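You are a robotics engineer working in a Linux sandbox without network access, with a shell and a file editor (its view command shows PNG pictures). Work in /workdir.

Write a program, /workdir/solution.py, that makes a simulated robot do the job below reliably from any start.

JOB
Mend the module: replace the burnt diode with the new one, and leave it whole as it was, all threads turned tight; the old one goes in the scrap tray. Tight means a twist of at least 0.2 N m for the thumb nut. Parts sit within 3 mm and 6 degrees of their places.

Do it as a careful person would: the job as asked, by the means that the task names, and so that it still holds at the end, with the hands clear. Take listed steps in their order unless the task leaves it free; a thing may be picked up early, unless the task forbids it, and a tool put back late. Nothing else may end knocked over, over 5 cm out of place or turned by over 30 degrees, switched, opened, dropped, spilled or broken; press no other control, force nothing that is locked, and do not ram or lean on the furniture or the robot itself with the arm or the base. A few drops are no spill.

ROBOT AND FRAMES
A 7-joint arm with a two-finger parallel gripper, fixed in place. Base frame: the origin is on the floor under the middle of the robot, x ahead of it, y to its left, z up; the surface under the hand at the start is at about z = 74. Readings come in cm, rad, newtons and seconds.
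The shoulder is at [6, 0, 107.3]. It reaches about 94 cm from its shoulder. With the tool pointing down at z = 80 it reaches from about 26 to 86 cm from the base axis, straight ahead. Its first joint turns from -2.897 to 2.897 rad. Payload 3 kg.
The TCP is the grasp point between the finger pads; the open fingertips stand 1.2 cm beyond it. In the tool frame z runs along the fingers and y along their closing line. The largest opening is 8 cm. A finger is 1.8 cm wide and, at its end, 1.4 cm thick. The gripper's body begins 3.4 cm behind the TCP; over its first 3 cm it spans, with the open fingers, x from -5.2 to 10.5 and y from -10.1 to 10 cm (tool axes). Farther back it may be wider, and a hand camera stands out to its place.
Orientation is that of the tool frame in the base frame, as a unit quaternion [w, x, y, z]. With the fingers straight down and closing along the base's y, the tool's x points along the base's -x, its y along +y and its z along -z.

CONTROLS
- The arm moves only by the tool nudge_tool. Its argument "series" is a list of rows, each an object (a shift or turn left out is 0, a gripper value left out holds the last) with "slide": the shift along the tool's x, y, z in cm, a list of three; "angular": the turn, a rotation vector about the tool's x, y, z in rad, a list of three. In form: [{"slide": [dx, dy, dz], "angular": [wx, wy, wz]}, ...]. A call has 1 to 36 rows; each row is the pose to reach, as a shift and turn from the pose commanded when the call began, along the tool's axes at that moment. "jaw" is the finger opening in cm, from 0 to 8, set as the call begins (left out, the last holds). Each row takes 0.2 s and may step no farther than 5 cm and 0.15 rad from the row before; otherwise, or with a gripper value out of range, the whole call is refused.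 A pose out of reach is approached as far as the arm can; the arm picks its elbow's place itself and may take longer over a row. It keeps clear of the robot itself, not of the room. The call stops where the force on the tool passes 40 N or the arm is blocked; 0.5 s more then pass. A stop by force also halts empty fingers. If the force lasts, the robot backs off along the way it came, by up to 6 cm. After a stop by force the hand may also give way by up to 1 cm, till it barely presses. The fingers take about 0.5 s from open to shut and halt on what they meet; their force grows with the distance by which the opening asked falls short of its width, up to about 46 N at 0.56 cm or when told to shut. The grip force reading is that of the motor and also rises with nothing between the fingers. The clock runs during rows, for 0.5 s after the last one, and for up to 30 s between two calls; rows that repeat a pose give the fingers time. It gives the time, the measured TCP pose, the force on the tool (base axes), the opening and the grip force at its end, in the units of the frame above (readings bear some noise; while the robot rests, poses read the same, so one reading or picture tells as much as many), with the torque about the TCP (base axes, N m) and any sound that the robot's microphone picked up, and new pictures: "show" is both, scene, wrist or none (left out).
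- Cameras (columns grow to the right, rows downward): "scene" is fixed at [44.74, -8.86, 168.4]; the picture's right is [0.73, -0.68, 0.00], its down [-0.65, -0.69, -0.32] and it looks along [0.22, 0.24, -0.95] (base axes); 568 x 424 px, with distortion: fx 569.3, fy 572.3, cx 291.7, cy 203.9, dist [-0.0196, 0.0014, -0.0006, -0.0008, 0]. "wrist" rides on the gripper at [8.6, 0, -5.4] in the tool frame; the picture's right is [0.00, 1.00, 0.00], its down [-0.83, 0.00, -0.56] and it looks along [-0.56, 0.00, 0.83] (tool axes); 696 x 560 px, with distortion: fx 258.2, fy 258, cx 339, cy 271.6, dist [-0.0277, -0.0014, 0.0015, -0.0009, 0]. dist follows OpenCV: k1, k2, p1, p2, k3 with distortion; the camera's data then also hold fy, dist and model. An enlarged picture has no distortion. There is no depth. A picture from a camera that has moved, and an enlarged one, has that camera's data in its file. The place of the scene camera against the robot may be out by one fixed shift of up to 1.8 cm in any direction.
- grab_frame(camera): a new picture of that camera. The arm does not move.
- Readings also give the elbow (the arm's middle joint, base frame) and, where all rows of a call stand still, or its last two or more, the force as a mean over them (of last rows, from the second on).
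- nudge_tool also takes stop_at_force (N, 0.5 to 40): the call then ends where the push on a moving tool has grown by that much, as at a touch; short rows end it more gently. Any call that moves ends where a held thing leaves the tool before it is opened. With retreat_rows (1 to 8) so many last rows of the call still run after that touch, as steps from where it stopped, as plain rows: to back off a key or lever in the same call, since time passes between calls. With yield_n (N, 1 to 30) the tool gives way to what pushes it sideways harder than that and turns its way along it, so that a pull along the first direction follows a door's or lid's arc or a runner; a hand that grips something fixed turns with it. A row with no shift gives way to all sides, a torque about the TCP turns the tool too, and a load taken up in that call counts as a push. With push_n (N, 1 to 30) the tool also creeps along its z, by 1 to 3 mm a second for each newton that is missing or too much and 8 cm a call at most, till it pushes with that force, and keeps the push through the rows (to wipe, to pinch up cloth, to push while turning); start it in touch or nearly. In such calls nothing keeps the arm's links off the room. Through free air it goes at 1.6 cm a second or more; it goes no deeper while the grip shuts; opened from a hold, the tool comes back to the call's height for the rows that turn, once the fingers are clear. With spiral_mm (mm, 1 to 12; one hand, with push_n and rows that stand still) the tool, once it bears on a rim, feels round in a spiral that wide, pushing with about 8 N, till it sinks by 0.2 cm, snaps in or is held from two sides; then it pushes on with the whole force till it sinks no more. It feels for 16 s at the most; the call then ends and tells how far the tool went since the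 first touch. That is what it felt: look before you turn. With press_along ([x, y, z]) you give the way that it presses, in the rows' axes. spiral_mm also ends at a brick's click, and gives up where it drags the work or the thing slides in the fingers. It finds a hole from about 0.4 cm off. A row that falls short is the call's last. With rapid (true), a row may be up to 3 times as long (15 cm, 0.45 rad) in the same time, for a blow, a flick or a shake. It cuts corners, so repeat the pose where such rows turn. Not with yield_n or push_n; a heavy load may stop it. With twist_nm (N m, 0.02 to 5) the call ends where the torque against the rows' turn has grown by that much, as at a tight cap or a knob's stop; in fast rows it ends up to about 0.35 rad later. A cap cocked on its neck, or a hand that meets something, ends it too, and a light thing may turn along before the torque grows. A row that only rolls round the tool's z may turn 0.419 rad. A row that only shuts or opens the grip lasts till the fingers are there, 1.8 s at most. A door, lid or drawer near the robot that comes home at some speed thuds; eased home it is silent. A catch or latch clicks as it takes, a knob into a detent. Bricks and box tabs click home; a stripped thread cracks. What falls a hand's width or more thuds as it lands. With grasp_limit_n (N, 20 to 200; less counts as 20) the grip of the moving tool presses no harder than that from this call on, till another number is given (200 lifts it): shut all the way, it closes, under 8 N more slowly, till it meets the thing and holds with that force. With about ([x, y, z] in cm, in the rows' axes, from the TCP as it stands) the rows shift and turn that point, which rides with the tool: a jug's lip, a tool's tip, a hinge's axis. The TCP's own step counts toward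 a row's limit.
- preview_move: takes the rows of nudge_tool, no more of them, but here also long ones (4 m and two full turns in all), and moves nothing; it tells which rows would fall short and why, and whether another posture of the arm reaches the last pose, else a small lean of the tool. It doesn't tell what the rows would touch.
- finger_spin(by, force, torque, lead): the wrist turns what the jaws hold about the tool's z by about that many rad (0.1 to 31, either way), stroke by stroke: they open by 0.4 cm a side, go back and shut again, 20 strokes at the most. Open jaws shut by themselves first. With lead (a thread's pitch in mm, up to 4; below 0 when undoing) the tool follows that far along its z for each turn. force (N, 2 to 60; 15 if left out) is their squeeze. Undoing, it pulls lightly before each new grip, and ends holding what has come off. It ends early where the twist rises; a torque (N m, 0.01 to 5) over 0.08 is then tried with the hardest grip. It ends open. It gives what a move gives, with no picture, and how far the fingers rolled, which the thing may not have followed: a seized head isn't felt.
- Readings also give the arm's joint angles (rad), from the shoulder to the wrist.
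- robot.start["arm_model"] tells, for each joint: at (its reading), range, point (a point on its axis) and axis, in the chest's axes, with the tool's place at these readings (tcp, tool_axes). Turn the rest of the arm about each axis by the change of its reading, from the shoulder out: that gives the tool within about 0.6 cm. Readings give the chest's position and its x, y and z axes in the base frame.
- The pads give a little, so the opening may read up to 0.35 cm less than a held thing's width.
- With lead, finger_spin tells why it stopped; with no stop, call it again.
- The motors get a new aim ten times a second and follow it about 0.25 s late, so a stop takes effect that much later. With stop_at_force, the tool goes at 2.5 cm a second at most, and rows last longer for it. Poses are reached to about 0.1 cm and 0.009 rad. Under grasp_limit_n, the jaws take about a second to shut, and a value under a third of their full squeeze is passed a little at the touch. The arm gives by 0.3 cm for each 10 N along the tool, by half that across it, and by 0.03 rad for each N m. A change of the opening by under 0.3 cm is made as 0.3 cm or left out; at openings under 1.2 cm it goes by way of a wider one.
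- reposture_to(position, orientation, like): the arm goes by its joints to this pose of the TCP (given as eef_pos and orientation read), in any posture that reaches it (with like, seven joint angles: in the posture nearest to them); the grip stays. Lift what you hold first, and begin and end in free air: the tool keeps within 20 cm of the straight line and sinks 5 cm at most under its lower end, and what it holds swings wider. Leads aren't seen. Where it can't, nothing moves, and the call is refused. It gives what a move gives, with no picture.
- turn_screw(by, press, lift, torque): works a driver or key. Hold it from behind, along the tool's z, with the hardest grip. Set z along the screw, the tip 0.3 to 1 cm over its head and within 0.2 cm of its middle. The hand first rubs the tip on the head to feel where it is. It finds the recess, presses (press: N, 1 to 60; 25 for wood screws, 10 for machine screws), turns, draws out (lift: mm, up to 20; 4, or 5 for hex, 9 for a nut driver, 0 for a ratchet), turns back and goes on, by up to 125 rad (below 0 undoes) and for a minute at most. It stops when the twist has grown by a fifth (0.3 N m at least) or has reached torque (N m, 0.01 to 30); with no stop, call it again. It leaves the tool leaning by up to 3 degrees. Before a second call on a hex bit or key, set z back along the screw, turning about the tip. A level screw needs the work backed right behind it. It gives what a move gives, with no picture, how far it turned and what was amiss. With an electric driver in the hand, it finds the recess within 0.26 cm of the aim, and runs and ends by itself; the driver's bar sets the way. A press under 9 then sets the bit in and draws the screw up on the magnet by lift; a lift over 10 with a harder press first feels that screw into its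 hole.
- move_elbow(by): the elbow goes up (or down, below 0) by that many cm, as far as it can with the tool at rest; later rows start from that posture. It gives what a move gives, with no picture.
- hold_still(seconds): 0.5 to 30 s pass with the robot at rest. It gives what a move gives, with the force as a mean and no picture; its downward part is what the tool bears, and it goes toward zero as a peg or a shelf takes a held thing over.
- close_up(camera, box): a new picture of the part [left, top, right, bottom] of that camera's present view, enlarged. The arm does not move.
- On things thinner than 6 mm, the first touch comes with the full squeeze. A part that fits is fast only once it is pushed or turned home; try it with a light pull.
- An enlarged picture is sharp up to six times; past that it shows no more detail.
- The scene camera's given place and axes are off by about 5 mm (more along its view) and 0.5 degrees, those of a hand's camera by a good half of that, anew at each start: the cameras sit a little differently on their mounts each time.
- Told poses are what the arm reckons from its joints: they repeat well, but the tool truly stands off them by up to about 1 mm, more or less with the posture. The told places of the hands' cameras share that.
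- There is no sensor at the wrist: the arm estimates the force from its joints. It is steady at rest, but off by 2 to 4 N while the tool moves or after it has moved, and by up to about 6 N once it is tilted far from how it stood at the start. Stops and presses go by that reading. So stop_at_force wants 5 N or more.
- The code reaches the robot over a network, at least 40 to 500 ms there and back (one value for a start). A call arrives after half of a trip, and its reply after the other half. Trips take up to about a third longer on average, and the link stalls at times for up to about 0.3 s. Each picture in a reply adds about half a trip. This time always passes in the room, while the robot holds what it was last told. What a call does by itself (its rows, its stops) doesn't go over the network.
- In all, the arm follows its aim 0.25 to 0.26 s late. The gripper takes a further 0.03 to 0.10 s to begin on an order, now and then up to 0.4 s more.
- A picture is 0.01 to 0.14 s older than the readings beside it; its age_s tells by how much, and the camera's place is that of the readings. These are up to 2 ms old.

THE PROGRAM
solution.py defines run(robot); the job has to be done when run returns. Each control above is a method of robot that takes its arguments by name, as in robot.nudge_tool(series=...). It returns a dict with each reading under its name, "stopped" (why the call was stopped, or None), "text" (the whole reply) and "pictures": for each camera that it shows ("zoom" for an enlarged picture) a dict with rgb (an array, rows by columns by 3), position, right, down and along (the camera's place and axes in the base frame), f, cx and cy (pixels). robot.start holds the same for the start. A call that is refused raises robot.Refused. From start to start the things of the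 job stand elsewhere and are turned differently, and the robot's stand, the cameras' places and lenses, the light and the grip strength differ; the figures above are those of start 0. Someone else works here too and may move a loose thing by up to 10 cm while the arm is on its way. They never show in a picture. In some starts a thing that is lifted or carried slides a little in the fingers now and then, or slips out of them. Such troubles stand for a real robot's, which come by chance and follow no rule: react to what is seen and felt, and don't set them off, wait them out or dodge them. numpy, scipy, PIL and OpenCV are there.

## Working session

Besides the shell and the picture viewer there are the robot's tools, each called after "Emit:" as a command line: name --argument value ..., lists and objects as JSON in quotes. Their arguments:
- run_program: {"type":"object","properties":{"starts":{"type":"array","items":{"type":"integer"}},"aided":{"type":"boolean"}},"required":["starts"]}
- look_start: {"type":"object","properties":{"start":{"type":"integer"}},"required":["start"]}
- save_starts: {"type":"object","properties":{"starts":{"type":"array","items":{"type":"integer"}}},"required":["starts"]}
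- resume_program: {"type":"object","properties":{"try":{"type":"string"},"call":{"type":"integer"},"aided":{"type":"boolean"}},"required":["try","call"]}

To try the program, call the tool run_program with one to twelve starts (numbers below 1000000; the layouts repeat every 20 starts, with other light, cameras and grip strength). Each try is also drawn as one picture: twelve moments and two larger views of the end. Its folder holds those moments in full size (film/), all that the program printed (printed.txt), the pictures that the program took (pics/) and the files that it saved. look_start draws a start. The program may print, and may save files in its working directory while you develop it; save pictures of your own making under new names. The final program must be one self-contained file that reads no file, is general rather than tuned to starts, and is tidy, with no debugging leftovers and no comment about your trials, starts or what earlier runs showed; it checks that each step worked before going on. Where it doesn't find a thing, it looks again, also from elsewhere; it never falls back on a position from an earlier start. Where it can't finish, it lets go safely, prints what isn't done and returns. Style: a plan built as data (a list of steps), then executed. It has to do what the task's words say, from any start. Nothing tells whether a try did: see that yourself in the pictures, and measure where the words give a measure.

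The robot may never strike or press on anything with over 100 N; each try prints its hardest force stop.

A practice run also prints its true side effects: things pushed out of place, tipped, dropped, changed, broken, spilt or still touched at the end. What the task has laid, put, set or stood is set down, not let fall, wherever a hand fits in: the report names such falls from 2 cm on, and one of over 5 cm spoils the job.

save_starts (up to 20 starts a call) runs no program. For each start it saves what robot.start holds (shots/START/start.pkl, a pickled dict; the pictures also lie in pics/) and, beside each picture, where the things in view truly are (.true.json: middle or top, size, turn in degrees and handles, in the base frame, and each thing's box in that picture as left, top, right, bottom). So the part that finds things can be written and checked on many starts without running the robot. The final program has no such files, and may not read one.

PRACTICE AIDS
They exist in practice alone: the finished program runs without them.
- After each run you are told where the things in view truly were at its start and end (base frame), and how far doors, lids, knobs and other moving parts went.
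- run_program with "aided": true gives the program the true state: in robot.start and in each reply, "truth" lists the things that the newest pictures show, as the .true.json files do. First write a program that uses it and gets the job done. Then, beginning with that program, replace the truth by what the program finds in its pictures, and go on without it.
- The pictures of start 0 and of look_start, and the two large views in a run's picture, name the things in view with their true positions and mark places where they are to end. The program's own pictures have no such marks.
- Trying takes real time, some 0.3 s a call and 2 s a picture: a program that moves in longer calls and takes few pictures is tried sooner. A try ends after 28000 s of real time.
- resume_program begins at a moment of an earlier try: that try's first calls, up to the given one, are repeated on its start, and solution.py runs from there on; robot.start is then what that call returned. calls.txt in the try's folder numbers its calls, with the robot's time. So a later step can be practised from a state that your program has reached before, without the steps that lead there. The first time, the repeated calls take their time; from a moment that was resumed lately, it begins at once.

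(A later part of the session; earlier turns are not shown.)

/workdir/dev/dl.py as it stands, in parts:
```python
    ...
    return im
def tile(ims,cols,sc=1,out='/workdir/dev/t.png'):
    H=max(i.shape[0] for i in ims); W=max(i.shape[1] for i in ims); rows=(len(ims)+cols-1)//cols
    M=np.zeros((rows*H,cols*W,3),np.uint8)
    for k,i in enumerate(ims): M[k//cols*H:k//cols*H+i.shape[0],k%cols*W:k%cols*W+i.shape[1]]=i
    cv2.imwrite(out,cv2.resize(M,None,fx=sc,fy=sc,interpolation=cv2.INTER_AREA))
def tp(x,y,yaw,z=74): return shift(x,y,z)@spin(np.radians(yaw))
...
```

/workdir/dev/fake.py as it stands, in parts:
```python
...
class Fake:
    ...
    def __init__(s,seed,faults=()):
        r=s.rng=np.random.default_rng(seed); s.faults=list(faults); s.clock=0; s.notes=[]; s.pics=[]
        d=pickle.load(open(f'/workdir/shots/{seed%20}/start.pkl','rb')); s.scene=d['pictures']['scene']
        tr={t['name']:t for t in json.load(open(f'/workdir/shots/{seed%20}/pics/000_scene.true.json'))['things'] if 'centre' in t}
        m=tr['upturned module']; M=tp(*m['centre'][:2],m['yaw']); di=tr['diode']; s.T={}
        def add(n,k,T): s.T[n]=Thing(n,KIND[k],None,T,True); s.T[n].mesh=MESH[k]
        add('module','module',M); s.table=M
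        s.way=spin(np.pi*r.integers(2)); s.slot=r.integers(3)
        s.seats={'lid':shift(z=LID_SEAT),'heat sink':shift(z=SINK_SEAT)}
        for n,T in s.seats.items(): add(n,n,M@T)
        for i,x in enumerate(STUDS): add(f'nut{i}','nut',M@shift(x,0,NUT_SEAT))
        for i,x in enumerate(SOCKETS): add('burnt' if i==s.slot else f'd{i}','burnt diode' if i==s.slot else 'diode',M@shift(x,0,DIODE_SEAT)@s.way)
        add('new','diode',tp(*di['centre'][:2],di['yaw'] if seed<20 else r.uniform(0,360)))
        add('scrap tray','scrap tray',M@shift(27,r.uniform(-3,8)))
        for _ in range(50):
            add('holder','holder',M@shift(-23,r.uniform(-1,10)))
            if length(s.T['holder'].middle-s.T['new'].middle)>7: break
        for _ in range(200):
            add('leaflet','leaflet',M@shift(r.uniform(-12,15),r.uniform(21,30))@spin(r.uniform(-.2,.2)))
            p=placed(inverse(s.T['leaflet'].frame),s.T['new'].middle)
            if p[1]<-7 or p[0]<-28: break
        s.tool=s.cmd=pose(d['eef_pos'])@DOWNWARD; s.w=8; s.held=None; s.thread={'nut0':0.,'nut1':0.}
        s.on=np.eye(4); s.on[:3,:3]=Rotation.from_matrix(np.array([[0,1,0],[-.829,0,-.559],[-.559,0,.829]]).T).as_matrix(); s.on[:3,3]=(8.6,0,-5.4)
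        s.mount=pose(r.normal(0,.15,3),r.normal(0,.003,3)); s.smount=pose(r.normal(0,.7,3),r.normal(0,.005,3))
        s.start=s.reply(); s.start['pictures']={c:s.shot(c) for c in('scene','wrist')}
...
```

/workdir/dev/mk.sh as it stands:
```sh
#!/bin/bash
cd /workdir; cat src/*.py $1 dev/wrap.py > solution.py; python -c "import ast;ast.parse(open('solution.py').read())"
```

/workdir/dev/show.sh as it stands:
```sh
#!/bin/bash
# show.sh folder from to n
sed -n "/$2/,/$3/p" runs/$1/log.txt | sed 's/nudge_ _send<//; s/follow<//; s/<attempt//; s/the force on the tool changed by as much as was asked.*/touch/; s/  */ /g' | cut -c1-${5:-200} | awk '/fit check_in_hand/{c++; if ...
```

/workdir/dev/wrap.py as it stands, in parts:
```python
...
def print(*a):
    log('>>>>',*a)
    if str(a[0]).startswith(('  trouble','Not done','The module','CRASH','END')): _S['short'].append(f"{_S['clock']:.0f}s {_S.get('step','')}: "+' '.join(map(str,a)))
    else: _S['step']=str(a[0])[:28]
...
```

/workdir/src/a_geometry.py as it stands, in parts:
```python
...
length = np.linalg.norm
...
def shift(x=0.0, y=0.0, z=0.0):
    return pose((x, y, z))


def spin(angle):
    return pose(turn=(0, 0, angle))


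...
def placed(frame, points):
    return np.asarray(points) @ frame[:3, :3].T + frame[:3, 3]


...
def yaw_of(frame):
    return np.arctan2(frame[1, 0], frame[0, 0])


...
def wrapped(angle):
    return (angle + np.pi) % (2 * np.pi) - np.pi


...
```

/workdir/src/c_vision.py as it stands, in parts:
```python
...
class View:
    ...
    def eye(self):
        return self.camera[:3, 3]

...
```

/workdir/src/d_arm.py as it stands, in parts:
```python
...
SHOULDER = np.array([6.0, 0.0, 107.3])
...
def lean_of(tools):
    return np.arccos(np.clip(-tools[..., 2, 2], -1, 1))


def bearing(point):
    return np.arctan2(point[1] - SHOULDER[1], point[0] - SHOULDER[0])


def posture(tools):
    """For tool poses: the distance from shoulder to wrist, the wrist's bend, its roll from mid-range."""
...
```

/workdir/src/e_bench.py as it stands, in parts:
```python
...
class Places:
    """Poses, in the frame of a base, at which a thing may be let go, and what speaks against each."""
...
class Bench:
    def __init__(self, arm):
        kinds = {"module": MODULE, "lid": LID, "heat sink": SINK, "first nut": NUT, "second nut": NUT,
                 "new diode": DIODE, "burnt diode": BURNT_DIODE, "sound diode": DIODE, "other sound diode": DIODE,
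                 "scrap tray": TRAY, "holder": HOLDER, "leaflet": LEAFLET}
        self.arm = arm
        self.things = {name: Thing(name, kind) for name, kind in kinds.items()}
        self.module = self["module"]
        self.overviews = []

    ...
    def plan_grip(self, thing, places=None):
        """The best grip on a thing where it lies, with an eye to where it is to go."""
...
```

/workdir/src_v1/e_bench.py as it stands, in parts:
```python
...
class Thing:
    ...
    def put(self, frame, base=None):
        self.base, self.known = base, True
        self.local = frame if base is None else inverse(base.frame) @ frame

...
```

```bash
cd /workdir && cat > dev/p3.py <<'EOF'
import sys; sys.path.insert(0,'/workdir/dev')
from dl import *
class A: frame=np.eye(4)
class V:
    def colour_at(s,n,p): return -np.ones(p.shape[:-1])
    def project(s,p): return p[...,:2]
for seed in range(20):
    tr={t['name']:t for t in json.load(open(f'/workdir/shots/{seed}/pics/000_scene.true.json'))['things'] if 'centre' in t}
    m,di=tr['upturned module'],tr['diode']; b=Bench(A()); b.module.put(tp(*m['centre'][:2],m['yaw'])); b.overviews=[V()]
    d=b['new diode']; d.put(tp(*di['centre'][:2],di['yaw'])); out=[]
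    for way in (0,np.pi):
        t=time.time(); g=b.plan_grip(d,Places(b.module,(shift(z=1.1)@spin(way))[None],most_lean=.25))
        out.append(f"w{g.width} lam {np.degrees(lean_of(g.hold)):3.0f} gam {np.degrees(np.arcsin(g.tool[2,1])):3.0f} st {posture(g.tool)[0]:.1f} roll {posture(g.tool)[2]:4.1f} z {placed(g.hold,(0,0,.8))[2]:.2f} {time.time()-t:.1f}s")
    print(seed,f"r {length((d.middle-SHOULDER)[:2]):.1f} rel {np.degrees(wrapped(2*(yaw_of(d.frame)-bearing(d.middle))))/2:4.0f} mod r {length((b.module.middle-SHOULDER)[:2]):.0f} |",' | '.join(out))
EOF
python dev/p3.py; dev/mk.sh
```

```text
0 r 76.5 rel   12 mod r 58 | w1.2 lam   0 gam   0 st 68.4 roll  0.6 z 2.00 0.2s | w1.2 lam   0 gam   0 st 68.4 roll  0.6 z 2.00 0.2s
1 r 63.5 rel   14 mod r 65 | w1.2 lam   0 gam   0 st 55.6 roll  0.5 z 2.00 0.2s | w1.2 lam   0 gam   0 st 55.6 roll  0.5 z 2.00 0.2s
2 r 72.6 rel   66 mod r 63 | w1.2 lam   0 gam   0 st 64.5 roll -0.4 z 2.00 0.2s | w1.2 lam   0 gam   0 st 64.5 roll -0.4 z 2.00 0.2s
3 r 76.3 rel   87 mod r 54 | w1.2 lam   0 gam   0 st 68.2 roll  2.4 z 2.00 0.2s | w1.2 lam   0 gam   0 st 68.2 roll -0.7 z 2.00 0.2s
4 r 84.8 rel  -60 mod r 66 | w1.2 lam  10 gam  17 st 70.2 roll  1.9 z 2.00 0.2s | w1.2 lam  10 gam -17 st 70.2 roll -1.3 z 2.00 0.2s
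5 r 84.7 rel   44 mod r 66 | w1.2 lam  25 gam  -6 st 70.1 roll -0.2 z 2.00 0.2s | w1.2 lam  25 gam  -6 st 70.1 roll -0.2 z 2.00 0.2s
6 r 82.4 rel   80 mod r 68 | w1.2 lam   5 gam  11 st 70.0 roll  2.5 z 2.00 0.2s | w1.2 lam   5 gam -11 st 70.0 roll -0.6 z 2.00 0.2s
7 r 88.7 rel  -15 mod r 59 | w1.2 lam  45 gam   0 st 71.0 roll -1.8 z 2.00 0.1s | w1.2 lam  45 gam   0 st 71.0 roll -1.8 z 2.00 0.1s
8 r 75.6 rel   69 mod r 56 | w1.2 lam   0 gam   0 st 67.5 roll -0.4 z 2.00 0.2s | w1.2 lam   0 gam   0 st 67.5 roll -0.4 z 2.00 0.2s
9 r 64.5 rel    8 mod r 59 | w1.2 lam   0 gam   0 st 56.6 roll  0.6 z 2.00 0.2s | w1.2 lam   0 gam   0 st 56.6 roll  0.6 z 2.00 0.2s
10 r 86.3 rel  -37 mod r 65 | w1.2 lam  35 gam  -6 st 70.1 roll -1.4 z 2.00 0.2s | w1.2 lam  35 gam  -6 st 70.1 roll -1.4 z 2.00 0.2s
11 r 67.4 rel   51 mod r 58 | w1.2 lam   0 gam   0 st 59.4 roll -0.1 z 2.00 0.1s | w1.2 lam   0 gam   0 st 59.4 roll -0.1 z 2.00 0.1s
12 r 84.8 rel    7 mod r 61 | w1.2 lam  25 gam   0 st 69.6 roll  0.6 z 2.00 0.1s | w1.2 lam  25 gam   0 st 69.6 roll  0.6 z 2.00 0.1s
13 r 75.8 rel   87 mod r 58 | w1.2 lam   0 gam   0 st 67.7 roll -0.7 z 2.00 0.2s | w1.2 lam   0 gam   0 st 67.7 roll  2.4 z 2.00 0.2s
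14 r 76.0 rel   22 mod r 70 | w1.2 lam   0 gam   0 st 67.9 roll  0.4 z 2.00 0.1s | w1.2 lam   0 gam   0 st 67.9 roll  0.4 z 2.00 0.1s
15 r 83.5 rel  -48 mod r 64 | w1.2 lam  10 gam -11 st 70.3 roll -1.5 z 2.00 0.2s | w1.2 lam  10 gam  11 st 70.3 roll  1.6 z 2.00 0.2s
16 r 82.9 rel    2 mod r 67 | w1.2 lam  15 gam   0 st 70.0 roll  0.7 z 2.00 0.2s | w1.2 lam  15 gam   0 st 70.0 roll  0.7 z 2.00 0.2s
17 r 79.1 rel   -5 mod r 71 | w1.2 lam   5 gam   0 st 69.3 roll -2.3 z 2.00 0.2s | w1.2 lam   5 gam   0 st 69.3 roll  0.9 z 2.00 0.2s
18 r 83.1 rel   37 mod r 51 | w1.2 lam   5 gam -17 st 70.3 roll  0.2 z 2.00 0.1s | w1.2 lam  15 gam  -6 st 70.1 roll  0.1 z 2.00 0.2s
19 r 80.9 rel   70 mod r 72 | w1.2 lam   5 gam  -6 st 70.2 roll -0.5 z 2.00 0.1s | w1.2 lam   5 gam  -6 st 70.2 roll -0.5 z 2.00 0.1s
```

Emit:
run_program --starts '[24,25,26,27,29,30,32,35,36,38,39,48]' --aided true

```text
start 24: the program ran to its end; ended at 952 s after 312 calls; force stops 0; side effects: none; picture: runs/016_start24/film.png
truly, at the start (base frame, cm): upturned module middle [36.4, 58.4, 77.1], turned -45.0 degrees; diode box lid middle [36.4, 58.4, 77.8], turned -45.0 degrees; diode middle [20.8, 83.5, 75.3], turned -160.0 degrees; thumb nut middle [32.9, 61.9, 80.1], turned -45.0 degrees; thumb nut middle [40.0, 54.9, 80.1], turned -45.0 degrees; scrap tray top [60.8, 43.6, 74.4], turned -45.0 degrees
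truly, at the end (base frame, cm): upturned module middle [35.8, 58.4, 77.1], turned -43.0 degrees; diode box lid middle [35.9, 58.5, 77.8], turned -43.0 degrees; thumb nut middle [32.1, 61.8, 80.1], turned 134.0 degrees; thumb nut middle [39.5, 55.1, 80.1], turned 133.0 degrees; burnt diode middle [59.1, 43.0, 75.0], turned -90.0 degrees; scrap tray top [60.8, 43.6, 74.4], turned -45.0 degrees; scrap tray middle [60.8, 43.6, 75.4], turned -45.0 degrees; diode holder middle [26.9, 80.3, 74.8], turned -45.0 degrees
309s take off the first thumb nut:   trouble: the first nut has turned in the fingers
318s take off the first thumb nut:   trouble: the first nut has turned in the fingers
948s screw the first thumb nut on: The module is mended.
952s screw the first thumb nut on: END cpu 18s

start 25: the program ran to its end; ended at 801 s after 328 calls; force stops 0; side effects: none; picture: runs/016_start25/film.png
truly, at the start (base frame, cm): upturned module middle [37.8, 57.7, 77.1], turned -33.0 degrees; diode box lid middle [37.8, 57.7, 77.8], turned -33.0 degrees; diode middle [30.3, 81.1, 75.3], turned 117.0 degrees; thumb nut middle [33.6, 60.5, 80.1], turned -33.0 degrees; thumb nut middle [42.0, 55.0, 80.1], turned -33.0 degrees; scrap tray top [57.3, 40.0, 74.4], turned -45.0 degrees
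truly, at the end (base frame, cm): upturned module middle [37.7, 58.4, 77.1], turned -34.0 degrees; diode box lid middle [37.8, 58.5, 77.8], turned -34.0 degrees; thumb nut middle [33.6, 61.2, 80.1], turned 129.0 degrees; thumb nut middle [41.9, 55.6, 80.1], turned 100.0 degrees; burnt diode middle [55.7, 40.1, 75.0], turned -90.0 degrees; scrap tray top [57.3, 40.0, 74.4], turned -45.0 degrees; scrap tray middle [57.3, 40.0, 75.4], turned -45.0 degrees; diode holder middle [23.3, 76.8, 74.8], turned -45.0 degrees
524s screw the second thumb nut o:   trouble: it slipped out of the fingers
797s screw the first thumb nut on: The module is mended.
801s screw the first thumb nut on: END cpu 19s

start 26: the program ran to its end; ended at 766 s after 300 calls; force stops 0; side effects: none; picture: runs/016_start26/film.png
truly, at the start (base frame, cm): upturned module middle [43.0, 57.3, 77.1], turned -47.0 degrees; diode box lid middle [43.0, 57.3, 77.8], turned -47.0 degrees; diode middle [24.2, 80.4, 75.3], turned 157.0 degrees; thumb nut middle [39.5, 61.0, 80.1], turned -47.0 degrees; thumb nut middle [46.4, 53.7, 80.1], turned -47.0 degrees; scrap tray top [64.3, 40.0, 74.4], turned -45.0 degrees; scrap tray middle [64.3, 40.0, 75.4], turned -45.0 degrees
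truly, at the end (base frame, cm): upturned module middle [43.3, 56.6, 77.1], turned -45.0 degrees; diode box lid middle [43.3, 56.7, 77.8], turned -45.0 degrees; thumb nut middle [39.8, 60.1, 80.1], turned 110.0 degrees; thumb nut middle [46.8, 53.0, 80.1], turned 130.0 degrees; burnt diode middle [65.9, 39.5, 75.0], turned -90.0 degrees; scrap tray top [64.4, 40.0, 74.4], turned -45.0 degrees; scrap tray middle [64.4, 40.0, 75.4], turned -45.0 degrees; diode holder middle [30.4, 76.8, 74.8], turned -45.0 degrees
762s screw the first thumb nut on: The module is mended.
766s screw the first thumb nut on: END cpu 18s

start 27: the program ran to its end; ended at 499 s after 251 calls; force stops 0; side effects: none; picture: runs/016_start27/film.png
truly, at the start (base frame, cm): upturned module middle [61.2, 19.4, 77.1], turned -92.0 degrees; diode box lid middle [61.2, 19.4, 77.8], turned -92.0 degrees; diode middle [78.2, 51.6, 75.3], turned -159.0 degrees; thumb nut middle [61.3, 24.4, 80.1], turned -92.0 degrees; thumb nut middle [61.0, 14.4, 80.1], turned -92.0 degrees; scrap tray top [63.8, -7.2, 74.4], turned -90.0 degrees; scrap tray middle [63.8, -7.2, 75.4], turned -90.0 degrees
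truly, at the end (base frame, cm): upturned module middle [61.0, 19.4, 77.1], turned -92.0 degrees; heat sink middle [44.6, 19.7, 74.6], turned -92.0 degrees; diode box lid middle [57.1, 46.5, 75.6], turned -92.0 degrees; diode middle [61.1, 22.1, 76.5], turned -92.0 degrees; diode middle [54.1, 18.1, 75.2], turned 29.0 degrees; diode middle [60.9, 16.7, 76.5], turned -92.0 degrees; thumb nut middle [55.3, 31.4, 75.3], turned -20.0 degrees; thumb nut middle [59.3, 8.9, 75.3], turned 17.0 degrees; burnt diode middle [63.1, -6.4, 75.0], turned -135.0 degrees; scrap tray top [63.9, -7.2, 74.4], turned -90.0 degrees; scrap tray middle [63.9, -7.2, 75.4], turned -90.0 degrees; diode holder middle [65.8, 42.8, 74.8], turned -90.0 degrees; leaflet middle [88.2, 18.0, 87.3], turned -84.0 degrees
446s plug in the new diode:   trouble: no grip on the new diode suits its place
482s plug in the new diode:   trouble: the fingers can't get at the new diode
488s plug in the new diode:   trouble: the fingers can't get at the new diode
493s plug in the new diode:   trouble: the fingers can't get at the new diode
497s plug in the new diode: Not done: plug in the new diode; put the heat sink back; put the lid back; screw the second thumb nut on tight; screw the first thumb nut on tight
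499s plug in the new diode: END cpu 19s

start 29: the program ran to its end; ended at 684 s after 301 calls; force stops 0; side effects: none; picture: runs/016_start29/film.png
truly, at the start (base frame, cm): upturned module middle [41.7, 47.3, 77.1], turned -41.0 degrees; diode box lid middle [41.7, 47.3, 77.8], turned -41.0 degrees; diode middle [26.1, 61.3, 75.3], turned -100.0 degrees; thumb nut middle [37.9, 50.6, 80.1], turned -41.0 degrees; thumb nut middle [45.5, 44.0, 80.1], turned -41.0 degrees; scrap tray top [64.3, 33.0, 74.4], turned -45.0 degrees; scrap tray middle [64.3, 33.0, 75.4], turned -45.0 degrees
truly, at the end (base frame, cm): upturned module middle [41.8, 47.2, 77.1], turned -41.0 degrees; diode box lid middle [41.9, 47.2, 77.8], turned -41.0 degrees; thumb nut middle [38.0, 50.5, 80.1], turned 135.0 degrees; thumb nut middle [45.6, 43.9, 80.1], turned 117.0 degrees; burnt diode middle [63.4, 32.8, 75.0], turned -89.0 degrees; scrap tray top [64.4, 33.0, 74.4], turned -45.0 degrees; scrap tray middle [64.4, 33.0, 75.4], turned -45.0 degrees; diode holder middle [30.4, 69.7, 74.8], turned -45.0 degrees
681s screw the first thumb nut on: The module is mended.
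684s screw the first thumb nut on: END cpu 18s

start 30: the program ran to its end; ended at 789 s after 299 calls; force stops 0; side effects: none; picture: runs/016_start30/film.png
truly, at the start (base frame, cm): upturned module middle [68.3, 18.3, 77.1], turned -88.0 degrees; diode box lid middle [68.3, 18.3, 77.8], turned -88.0 degrees; diode middle [78.5, 46.9, 75.3], turned -4.0 degrees; thumb nut middle [68.1, 23.3, 80.1], turned -88.0 degrees; thumb nut middle [68.5, 13.3, 80.1], turned -88.0 degrees; scrap tray top [68.8, -7.2, 74.4], turned -90.0 degrees; diode holder middle [70.8, 42.8, 74.8], turned -90.0 degrees
truly, at the end (base frame, cm): upturned module middle [69.1, 18.3, 77.1], turned -89.0 degrees; diode box lid middle [69.1, 18.4, 77.8], turned -89.0 degrees; thumb nut middle [69.0, 23.3, 80.1], turned 78.0 degrees; thumb nut middle [69.2, 13.3, 80.1], turned 86.0 degrees; burnt diode middle [68.5, -7.3, 75.8], turned -137.0 degrees; scrap tray top [68.9, -7.2, 74.4], turned -90.0 degrees; scrap tray middle [68.9, -7.2, 75.4], turned -90.0 degrees; diode holder middle [70.8, 42.8, 74.8], turned -90.0 degrees; leaflet middle [95.9, 25.2, 87.3], turned -88.0 degrees
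784s screw the first thumb nut on: The module is mended.
788s screw the first thumb nut on: END cpu 15s

start 32: the program ran to its end; ended at 352 s after 163 calls; force stops 1, the hardest at 40 N; side effects: none; picture: runs/016_start32/film.png
truly, at the start (base frame, cm): upturned module middle [62.0, 24.6, 77.1], turned -91.0 degrees; diode box lid middle [62.0, 24.6, 77.8], turned -91.0 degrees; diode middle [80.3, 40.9, 75.3], turned -144.0 degrees; thumb nut middle [62.1, 29.6, 80.1], turned -91.0 degrees; thumb nut middle [61.9, 19.6, 80.1], turned -91.0 degrees; scrap tray top [68.8, -2.2, 74.4], turned -90.0 degrees
truly, at the end (base frame, cm): upturned module middle [61.9, 24.8, 77.1], turned -91.0 degrees; heat sink middle [57.9, 10.5, 76.6], turned -143.0 degrees; diode box lid middle [79.8, 12.5, 75.6], turned -91.0 degrees; diode middle [61.9, 27.5, 76.5], turned -91.0 degrees; diode middle [80.3, 40.9, 75.3], turned -144.0 degrees; diode middle [61.8, 22.1, 76.5], turned -91.0 degrees; thumb nut middle [57.3, 12.8, 75.3], turned -28.0 degrees; thumb nut middle [63.2, 12.7, 75.3], turned 45.0 degrees; burnt diode middle [61.9, 24.8, 76.5], turned -91.0 degrees; scrap tray top [68.8, -2.2, 74.4], turned -90.0 degrees; scrap tray middle [68.8, -2.2, 75.4], turned -90.0 degrees
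270s take off the heat sink:   trouble: it slipped out of the fingers
314s take off the heat sink:   trouble: the arm was held up on its way
318s take off the heat sink:   trouble: the arm was held up on its way
345s take off the heat sink:   trouble: the arm was held up on its way
347s take off the heat sink:   trouble: the arm was held up
351s take off the heat sink: Not done: take off the heat sink; look at the diodes; put the burnt diode in the scrap tray; plug in the new diode; put the heat sink back; put the lid back; screw the second thumb nut on tight; screw the first thumb nut on tight
352s take off the heat sink:   trouble: the arm was held up on its way
352s take off the heat sink: END cpu 11s

start 35: the program ran to its end; ended at 731 s after 297 calls; force stops 1, the hardest at 40 N; side effects: none; picture: runs/016_start35/film.png
truly, at the start (base frame, cm): upturned module middle [36.7, 56.7, 77.1], turned -50.0 degrees; diode box lid middle [36.7, 56.7, 77.8], turned -50.0 degrees; diode middle [23.6, 81.6, 75.3], turned 30.0 degrees; thumb nut middle [33.6, 60.5, 80.1], turned -50.0 degrees; thumb nut middle [39.9, 52.8, 80.1], turned -50.0 degrees; scrap tray top [53.7, 36.5, 74.4], turned -45.0 degrees; scrap tray middle [53.7, 36.5, 75.4], turned -45.0 degrees
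truly, at the end (base frame, cm): upturned module middle [36.9, 57.0, 77.1], turned -52.0 degrees; diode box lid middle [36.9, 57.1, 77.8], turned -51.0 degrees; thumb nut middle [33.8, 60.9, 80.1], turned 61.0 degrees; thumb nut middle [40.0, 53.1, 80.1], turned 117.0 degrees; burnt diode middle [53.8, 36.2, 75.7], turned -91.0 degrees; scrap tray top [53.8, 36.5, 74.4], turned -45.0 degrees; scrap tray middle [53.8, 36.5, 75.4], turned -45.0 degrees; diode holder middle [19.8, 73.3, 74.8], turned -45.0 degrees; leaflet middle [53.1, 80.2, 87.3], turned -51.0 degrees
727s screw the first thumb nut on: The module is mended.
730s screw the first thumb nut on: END cpu 15s

start 36: the program ran to its end; ended at 697 s after 306 calls; force stops 0; side effects: none; picture: runs/016_start36/film.png
truly, at the start (base frame, cm): upturned module middle [42.1, 56.3, 77.1], turned -40.0 degrees; diode box lid middle [42.1, 56.3, 77.8], turned -40.0 degrees; diode middle [24.8, 80.7, 75.3], turned 79.0 degrees; thumb nut middle [38.3, 59.5, 80.1], turned -40.0 degrees; thumb nut middle [45.9, 53.1, 80.1], turned -40.0 degrees; scrap tray top [64.3, 40.0, 74.4], turned -45.0 degrees; scrap tray middle [64.3, 40.0, 75.4], turned -45.0 degrees
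truly, at the end (base frame, cm): upturned module middle [41.9, 56.4, 77.1], turned -40.0 degrees; diode box lid middle [41.9, 56.5, 77.8], turned -40.0 degrees; thumb nut middle [38.1, 59.7, 80.1], turned 158.0 degrees; thumb nut middle [45.7, 53.2, 80.1], turned 108.0 degrees; burnt diode middle [62.6, 39.8, 75.0], turned -88.0 degrees; scrap tray top [64.4, 40.0, 74.4], turned -45.0 degrees; scrap tray middle [64.4, 40.0, 75.4], turned -45.0 degrees; diode holder middle [30.4, 76.8, 74.8], turned -45.0 degrees
694s screw the first thumb nut on: The module is mended.
697s screw the first thumb nut on: END cpu 18s

start 38: the program ran to its end; ended at 788 s after 303 calls; force stops 0; side effects: none; picture: runs/016_start38/film.png
truly, at the start (base frame, cm): upturned module middle [32.2, 44.3, 77.1], turned -51.0 degrees; diode box lid middle [32.2, 44.3, 77.8], turned -51.0 degrees; diode middle [30.0, 79.6, 75.3], turned -70.0 degrees; thumb nut middle [29.0, 48.2, 80.1], turned -51.0 degrees; thumb nut middle [35.4, 40.4, 80.1], turned -51.0 degrees; scrap tray top [53.7, 29.4, 74.4], turned -45.0 degrees; diode holder middle [19.8, 66.2, 74.8], turned -45.0 degrees
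truly, at the end (base frame, cm): upturned module middle [32.7, 44.2, 77.1], turned -51.0 degrees; diode box lid middle [32.7, 44.2, 77.8], turned -51.0 degrees; thumb nut middle [29.5, 48.1, 80.1], turned 55.0 degrees; thumb nut middle [35.8, 40.3, 80.1], turned 101.0 degrees; burnt diode middle [53.9, 29.4, 75.7], turned -91.0 degrees; scrap tray top [53.8, 29.5, 74.4], turned -45.0 degrees; scrap tray middle [53.8, 29.5, 75.4], turned -45.0 degrees; diode holder middle [19.8, 66.2, 74.8], turned -45.0 degrees
784s screw the first thumb nut on: The module is mended.
788s screw the first thumb nut on: END cpu 16s

start 39: the program ran to its end; ended at 971 s after 462 calls; force stops 0; side effects: none; picture: runs/016_start39/film.png
truly, at the start (base frame, cm): upturned module middle [34.0, 66.6, 77.1], turned -47.0 degrees; diode box lid middle [34.0, 66.6, 77.8], turned -47.0 degrees; diode middle [15.6, 80.3, 75.3], turned 153.0 degrees; thumb nut middle [30.6, 70.2, 80.1], turned -47.0 degrees; thumb nut middle [37.4, 62.9, 80.1], turned -47.0 degrees; scrap tray top [53.7, 50.6, 74.4], turned -45.0 degrees
truly, at the end (base frame, cm): upturned module middle [33.7, 66.5, 77.1], turned -47.0 degrees; heat sink middle [21.8, 55.3, 74.6], turned -47.0 degrees; diode box lid middle [42.6, 41.9, 75.6], turned -137.0 degrees; diode middle [31.9, 68.4, 76.5], turned -47.0 degrees; diode middle [32.4, 56.9, 75.9], turned 103.0 degrees; diode middle [35.6, 64.5, 76.5], turned -47.0 degrees; thumb nut middle [38.7, 54.6, 75.3], turned -29.0 degrees; thumb nut middle [43.1, 58.8, 75.3], turned 73.0 degrees; burnt diode middle [53.9, 50.5, 75.7], turned -90.0 degrees; scrap tray top [53.8, 50.7, 74.4], turned -45.0 degrees; scrap tray middle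 [53.8, 50.7, 75.4], turned -45.0 degrees
504s plug in the new diode:   trouble: no grip on the new diode suits its place
651s plug in the new diode:   trouble: no grip on the new diode suits its place
797s plug in the new diode:   trouble: no grip on the new diode suits its place
952s plug in the new diode:   trouble: no grip on the new diode suits its place
967s plug in the new diode: Not done: plug in the new diode; put the heat sink back; put the lid back; screw the second thumb nut on tight; screw the first thumb nut on tight
971s plug in the new diode: END cpu 21s

start 48: the program ran to its end; ended at 1246 s after 618 calls; force stops 0; side effects: none; picture: runs/016_start48/film.png
truly, at the start (base frame, cm): upturned module middle [31.2, 49.5, 77.1], turned -52.0 degrees; diode box lid middle [31.2, 49.5, 77.8], turned -52.0 degrees; diode middle [37.6, 68.7, 75.3], turned 134.0 degrees; thumb nut middle [28.1, 53.4, 80.1], turned -52.0 degrees; thumb nut middle [34.3, 45.5, 80.1], turned -52.0 degrees; scrap tray top [53.7, 36.5, 74.4], turned -45.0 degrees
truly, at the end (base frame, cm): upturned module middle [31.3, 49.3, 77.1], turned -52.0 degrees; heat sink middle [41.9, 29.0, 74.6], turned -141.0 degrees; diode box lid middle [52.2, 54.3, 75.6], turned -52.0 degrees; diode middle [29.6, 51.4, 76.5], turned -52.0 degrees; diode middle [27.0, 45.9, 75.2], turned 128.0 degrees; diode middle [33.0, 47.2, 76.5], turned -52.0 degrees; thumb nut middle [35.1, 37.0, 75.3], turned 12.0 degrees; thumb nut middle [42.2, 42.7, 75.3], turned 53.0 degrees; burnt diode middle [53.2, 36.3, 75.0], turned -94.0 degrees; scrap tray top [53.8, 36.5, 74.4], turned -45.0 degrees; scrap tray middle [53.8, 36.5, 75.4], turned -45.0 degrees; diode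 holder middle [19.8, 73.3, 74.8], turned -45.0 degrees
467s plug in the new diode:   trouble: no grip on the new diode suits its place
758s plug in the new diode:   trouble: no grip on the new diode suits its place
999s plug in the new diode:   trouble: no grip on the new diode suits its place
1239s plug in the new diode:   trouble: no grip on the new diode suits its place
1243s plug in the new diode: Not done: plug in the new diode; put the heat sink back; put the lid back; screw the second thumb nut on tight; screw the first thumb nut on tight
1246s plug in the new diode: END cpu 85s
```

```bash
cd /workdir && dev/show.sh 016_start27 ">>>> plug in" "no grip" 120 230 | grep -v colours | tail -n +12 | head -75
```

```text
[ 343.2 #153] set_jaw<seize 2 {'jaw': 0} [77.49 51.47 76.59] F [-0.4, -0.7, -1.8] w 1.12 49.0 q7 -2.169
[ 343.2 #153] put new diode seize<pick<bring hand [ 78.12 51.44 74.01 1.63 -7.86 -158.42] err [-0.13 -0.03 -0.05] yaw -0.6 tilt 6
[ 345.6 #154] move 9 {} [77.51 51.54 80.1 ] F [-1.2, -1.3, -2.7] w 1.12 48.7 q7 -2.131
[ 352.7 #155] travel 32 {} [61.18 30.53 80.15] F [1.5, -1.6, -2.0] w 1.12 49.0 q7 -0.586
[ 352.7 #156] fit fit_simplest<check_in_hand<hover pic [44] share 0.91 change [ 0.08 0.02 0.08 -0. -0.34 0.09] 0.0s
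[ 352.7 #156] fit fit_simplest<check_in_hand<hover pic [44] share 0.99 change [-0. 0.04 0.15 -0. 1.76 -0.39] 0.0s
[ 352.7 #156] fit fit_simplest<check_in_hand<hover pic [44] share 1.00 change [-0.13 0.07 0.2 -0. -1.46 -0.4 ] 0.0s
[ 352.7 #156] put new diode check_in_hand<hover<pivot hand [61.11 29.79 77.45 -1.08 1.63 88.93] err [-0.08 0.03 -0.2 ] yaw -0.1 tilt 0
[ 353.9 #157] move 2 {} [61.21 30.57 80.23] F [1.4, -2.0, -2.1] w 1.12 48.8 q7 -0.578
[ 357.3 #158] feel 15 {'stop_at_force': 6.0} [61.17 30.53 77.16] F [0.2, -2.0, -1.9] w 1.12 49.6 q7 -0.562 stopped in row 14: touch
[ 357.3 #158] put new diode pivot<bring<seat [61.15 29.89 74.6 0. 0. 88.83] err [-0.05 -0.01 -0.05] yaw -0.2 tilt 2
[ 358.5 #159] set_jaw<pivot 2 {'jaw': 1.65} [61.17 30.53 77.16] F [0.7, -2.1, -2.4] w 1.62 0.1 q7 -0.562
[ 360.9 #160] move 9 {} [61.17 29.89 77.41] F [0.4, 0.5, -1.6] w 1.62 0.0 q7 -0.794
[ 362.1 #161] set_jaw<seize 2 {'jaw': 0} [61.16 29.89 77.41] F [0.4, 0.6, -1.6] w 1.09 48.8 q7 -0.794
[ 362.1 #161] put new diode seize<pivot<bring hand [61.17 29.9 74.6 -0.13 -0.25 88.87] err [ 0.07 -0.01 -0.05] yaw -0.1 tilt 2
[ 364.1 #162] move 7 {} [61.17 29.86 79.36] F [0.1, 0.2, -2.4] w 1.09 48.9 q7 -0.805
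[ 367.5 #163] travel 14 {} [68.4 20.73 80.4 ] F [-0.4, 0.0, -1.7] w 1.09 48.8 q7 -0.55
[ 367.5 #164] fit fit_simplest<check_in_hand<hover pic [45] share 0.97 change [-0.09 0. 0.02 -0. 1.3 0.06] 0.0s
[ 367.5 #164] fit fit_simplest<check_in_hand<hover pic [45] share 1.00 change [-0.13 0. 0.06 0. 1.43 0.4 ] 0.0s
[ 367.5 #164] fit fit_simplest<check_in_hand<hover pic [45] share 0.98 change [-0.13 -0.01 0.06 0. 1.46 1.01] 0.0s
[ 367.5 #164] put new diode check_in_hand<hover<pivot hand [68.42 20.77 77.57 -0.67 1.18 58.92] err [ 0.03 -0.01 0.02] yaw -0.1 tilt 2
[ 368.7 #165] move 2 {} [68.43 20.66 80.39] F [-0.2, -0.4, -0.6] w 1.09 49.1 q7 -0.559
[ 372.0 #166] feel 15 {'stop_at_force': 6.0} [68.39 20.66 77.44] F [-1.1, 0.1, 0.3] w 1.09 48.8 q7 -0.55 stopped in row 13: touch
[ 372.0 #166] put new diode pivot<bring<seat [68.46 20.74 74.6 0. 0. 58.83] err [ 0.06 0.04 -0.05] yaw -0.2 tilt 2
[ 373.2 #167] set_jaw<pivot 2 {'jaw': 1.65} [68.39 20.66 77.44] F [-0.9, 0.2, -0.6] w 1.6 0.0 q7 -0.55
[ 374.1 #168] move 2 {} [68.44 20.74 77.34] F [-0.7, 0.3, -0.5] w 1.6 0.0 q7 -0.536
[ 375.3 #169] set_jaw<seize 2 {'jaw': 0} [68.43 20.74 77.41] F [-0.9, 0.0, -0.2] w 1.12 48.9 q7 -0.536
[ 375.3 #169] put new diode seize<pivot<bring hand [68.44 20.76 74.6 0. -0.12 58.67] err [ 0.04 -0.04 -0.05] yaw -0.3 tilt 2
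[ 377.5 #170] move 7 {} [68.45 20.8 79.34] F [-0.3, 0.4, -2.1] w 1.12 49.0 q7 -0.541
[ 381.6 #171] travel 17 {} [54.73 12.03 80.33] F [-0.1, 0.2, -0.6] w 1.09 48.6 q7 -0.604
[ 381.6 #172] fit fit_simplest<check_in_hand<hover pic [46] share 0.94 change [-0.04 0.02 -0.02 -0. 1.11 0.21] 0.0s
[ 381.6 #172] fit fit_simplest<check_in_hand<hover pic [46] share 1.00 change [-0.04 0.02 -0.02 -0. 1.2 0.46] 0.0s
[ 381.6 #172] fit fit_simplest<check_in_hand<hover pic [46] share 0.99 change [-0.06 0.03 -0. -0. 1.27 0.09] 0.0s
[ 381.6 #172] put new diode check_in_hand<hover<pivot hand [54.73 12.06 77.54 -0.57 0.89 58.45] err [ 0.04 -0.02 -0.01] yaw -0.5 tilt 2
[ 382.8 #173] move 2 {} [54.77 11.96 80.37] F [-1.1, 0.7, -1.1] w 1.09 48.8 q7 -0.635
[ 386.0 #174] feel 15 {'stop_at_force': 6.0} [54.82 11.98 77.41] F [-0.3, 0.7, -0.6] w 1.09 48.4 q7 -0.606 stopped in row 13: touch
[ 386.0 #174] put new diode pivot<bring<seat [54.78 12.02 74.6 0. 0. 58.83] err [-0.02 0.02 -0.05] yaw -0.2 tilt 2
[ 387.2 #175] set_jaw<pivot 2 {'jaw': 1.65} [54.82 11.98 77.41] F [-0.6, 0.5, -1.3] w 1.6 0.1 q7 -0.606
[ 388.1 #176] move 2 {} [54.82 12.07 77.41] F [-1.1, 0.9, -1.6] w 1.6 0.0 q7 -0.578
[ 389.3 #177] set_jaw<seize 2 {'jaw': 0} [54.82 12.06 77.41] F [-0.9, 1.1, -1.5] w 1.09 49.2 q7 -0.578
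[ 389.3 #177] put new diode seize<pivot<bring hand [54.79 12.01 74.6 -0.12 0. 58.82] err [-0.01 -0.09 -0.05] yaw -0.2 tilt 0
[ 391.3 #178] move 7 {} [54.85 12.06 79.39] F [-1.1, 0.8, -2.2] w 1.09 48.8 q7 -0.597
[ 392.8 #179] travel 4 {} [54.8 12.07 80.41] F [-0.6, 0.8, -2.8] w 1.09 49.2 q7 -0.607
[ 392.8 #180] fit fit_simplest<check_in_hand<hover pic [47] share 0.92 change [-0.07 -0.01 -0.03 -0. 1.02 -0.05] 0.0s
[ 392.8 #180] fit fit_simplest<check_in_hand<hover pic [47] share 0.90 change [-0.08 -0.02 -0.03 -0. 1.07 0.17] 0.0s
[ 392.8 #180] fit fit_simplest<check_in_hand<hover pic [47] share 0.90 change [-0.08 -0.02 -0.03 -0. 1.08 0.28] 0.0s
[ 392.8 #180] put new diode check_in_hand<hover<pivot hand [54.8 12.05 77.63 -0.65 0.93 58.87] err [ 0.01 -0.03 -0.02] yaw -0.1 tilt 0
[ 394.1 #181] move 2 {} [54.78 12.06 80.4 ] F [-0.2, 0.5, -1.9] w 1.09 49.0 q7 -0.63
[ 397.1 #182] feel 15 {'stop_at_force': 6.0} [54.8 12.1 77.4] F [-0.3, 0.0, 0.4] w 1.09 48.7 q7 -0.6 stopped in row 12: touch
[ 397.1 #182] put new diode pivot<bring<seat [54.78 12.02 74.6 0. 0. 58.83] err [-0.02 -0.08 -0.05] yaw -0.2 tilt 1
[ 398.3 #183] set_jaw<pivot 2 {'jaw': 1.65} [54.8 12.1 77.4] F [-0.1, 0.0, 0.4] w 1.71 0.1 q7 -0.6
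[ 399.3 #184] move 2 {} [54.79 12.08 77.38] F [-0.1, -0.1, -0.3] w 1.71 0.1 q7 -0.579
[ 400.5 #185] set_jaw<seize 2 {'jaw': 0} [54.8 12.08 77.39] F [0.0, -0.2, -0.1] w 1.09 48.9 q7 -0.579
[ 400.5 #185] put new diode seize<pivot<bring hand [54.77 12.02 74.6 -0.12 0. 58.82] err [-0.03 -0.18 -0.05] yaw -0.2 tilt 1
[ 402.4 #186] move 7 {} [54.82 12.06 79.4 ] F [-0.1, -0.1, -2.4] w 1.09 48.9 q7 -0.599
[ 403.9 #187] travel 4 {} [54.82 12.13 80.37] F [-0.3, 0.6, -1.7] w 1.09 48.9 q7 -0.609
[ 403.9 #188] fit fit_simplest<check_in_hand<hover pic [48] share 0.90 change [-0.13 -0.03 -0.02 0. 1. -0.12] 0.0s
[ 403.9 #188] fit fit_simplest<check_in_hand<hover pic [48] share 0.90 change [-0.16 -0.04 0. -0. 1.07 0.17] 0.0s
[ 403.9 #188] fit fit_simplest<check_in_hand<hover pic [48] share 0.89 change [-0.16 -0.04 0. -0. 1.05 0.43] 0.0s
[ 403.9 #188] put new diode check_in_hand<hover<pivot hand [54.86 12.14 77.6 -0.63 0.91 58.94] err [-0.02 -0.03 0.05] yaw -0.1 tilt 1
[ 405.1 #189] move 2 {} [54.72 11.93 80.37] F [-0.5, 1.1, -1.0] w 1.09 48.8 q7 -0.635
[ 408.2 #190] feel 15 {'stop_at_force': 6.0} [54.72 11.96 77.41] F [0.4, 1.6, 0.2] w 1.09 49.3 q7 -0.604 stopped in row 12: touch
[ 408.2 #190] put new diode pivot<bring<seat [54.78 12.02 74.6 0. 0. 58.83] err [-0.02 -0.08 -0.05] yaw -0.2 tilt 2
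[ 409.2 #191] set_jaw<pivot 2 {'jaw': 1.65} [54.72 11.96 77.41] F [0.2, 1.7, -0.3] w 1.6 0.0 q7 -0.604
[ 410.2 #192] move 2 {} [54.83 12.03 77.42] F [-0.5, 1.4, -0.8] w 1.6 0.1 q7 -0.592
[ 411.4 #193] set_jaw<seize 2 {'jaw': 0} [54.86 12.01 77.53] F [-0.4, -0.1, 1.9] w 1.12 49.0 q7 -0.592
[ 411.4 #193] put new diode seize<pivot<bring hand [54.85 11.99 74.6 0.12 -0.24 58.67] err [-0.05 -0.01 -0.05] yaw -0.3 tilt 2
[ 413.3 #194] move 7 {} [54.82 12.05 79.43] F [-0.3, 0.1, -2.3] w 1.12 48.9 q7 -0.609
[ 414.8 #195] travel 4 {} [54.77 12.07 80.49] F [-0.8, 0.4, -1.4] w 1.12 48.8 q7 -0.62
[ 414.8 #196] fit fit_simplest<check_in_hand<hover pic [49] share 0.92 change [-0.1 -0.01 0. 0. -0.55 -0.2 ] 0.0s
[ 414.8 #196] fit fit_simplest<check_in_hand<hover pic [49] share 0.96 change [-0.13 -0.01 0.02 0. -0.66 -0.88] 0.0s
[ 414.8 #196] fit fit_simplest<check_in_hand<hover pic [49] share 0.95 change [-0.09 -0. -0.03 0. 1.59 -1.9 ] 0.0s
[ 414.8 #196] put new diode check_in_hand<hover<pivot hand [54.83 12.15 77.56 0.52 -0.74 59.02] err [0.02 0.03 0.01] yaw 0.0 tilt 2
[ 416.0 #197] move 2 {} [54.84 11.99 80.57] F [-0.6, 0.2, -1.5] w 1.12 48.4 q7 -0.609
[ 419.0 #198] feel 15 {'stop_at_force': 6.0} [54.74 12. 77.54] F [-0.5, 0.3, 0.2] w 1.09 49.0 q7 -0.578 stopped in row 12: touch
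```

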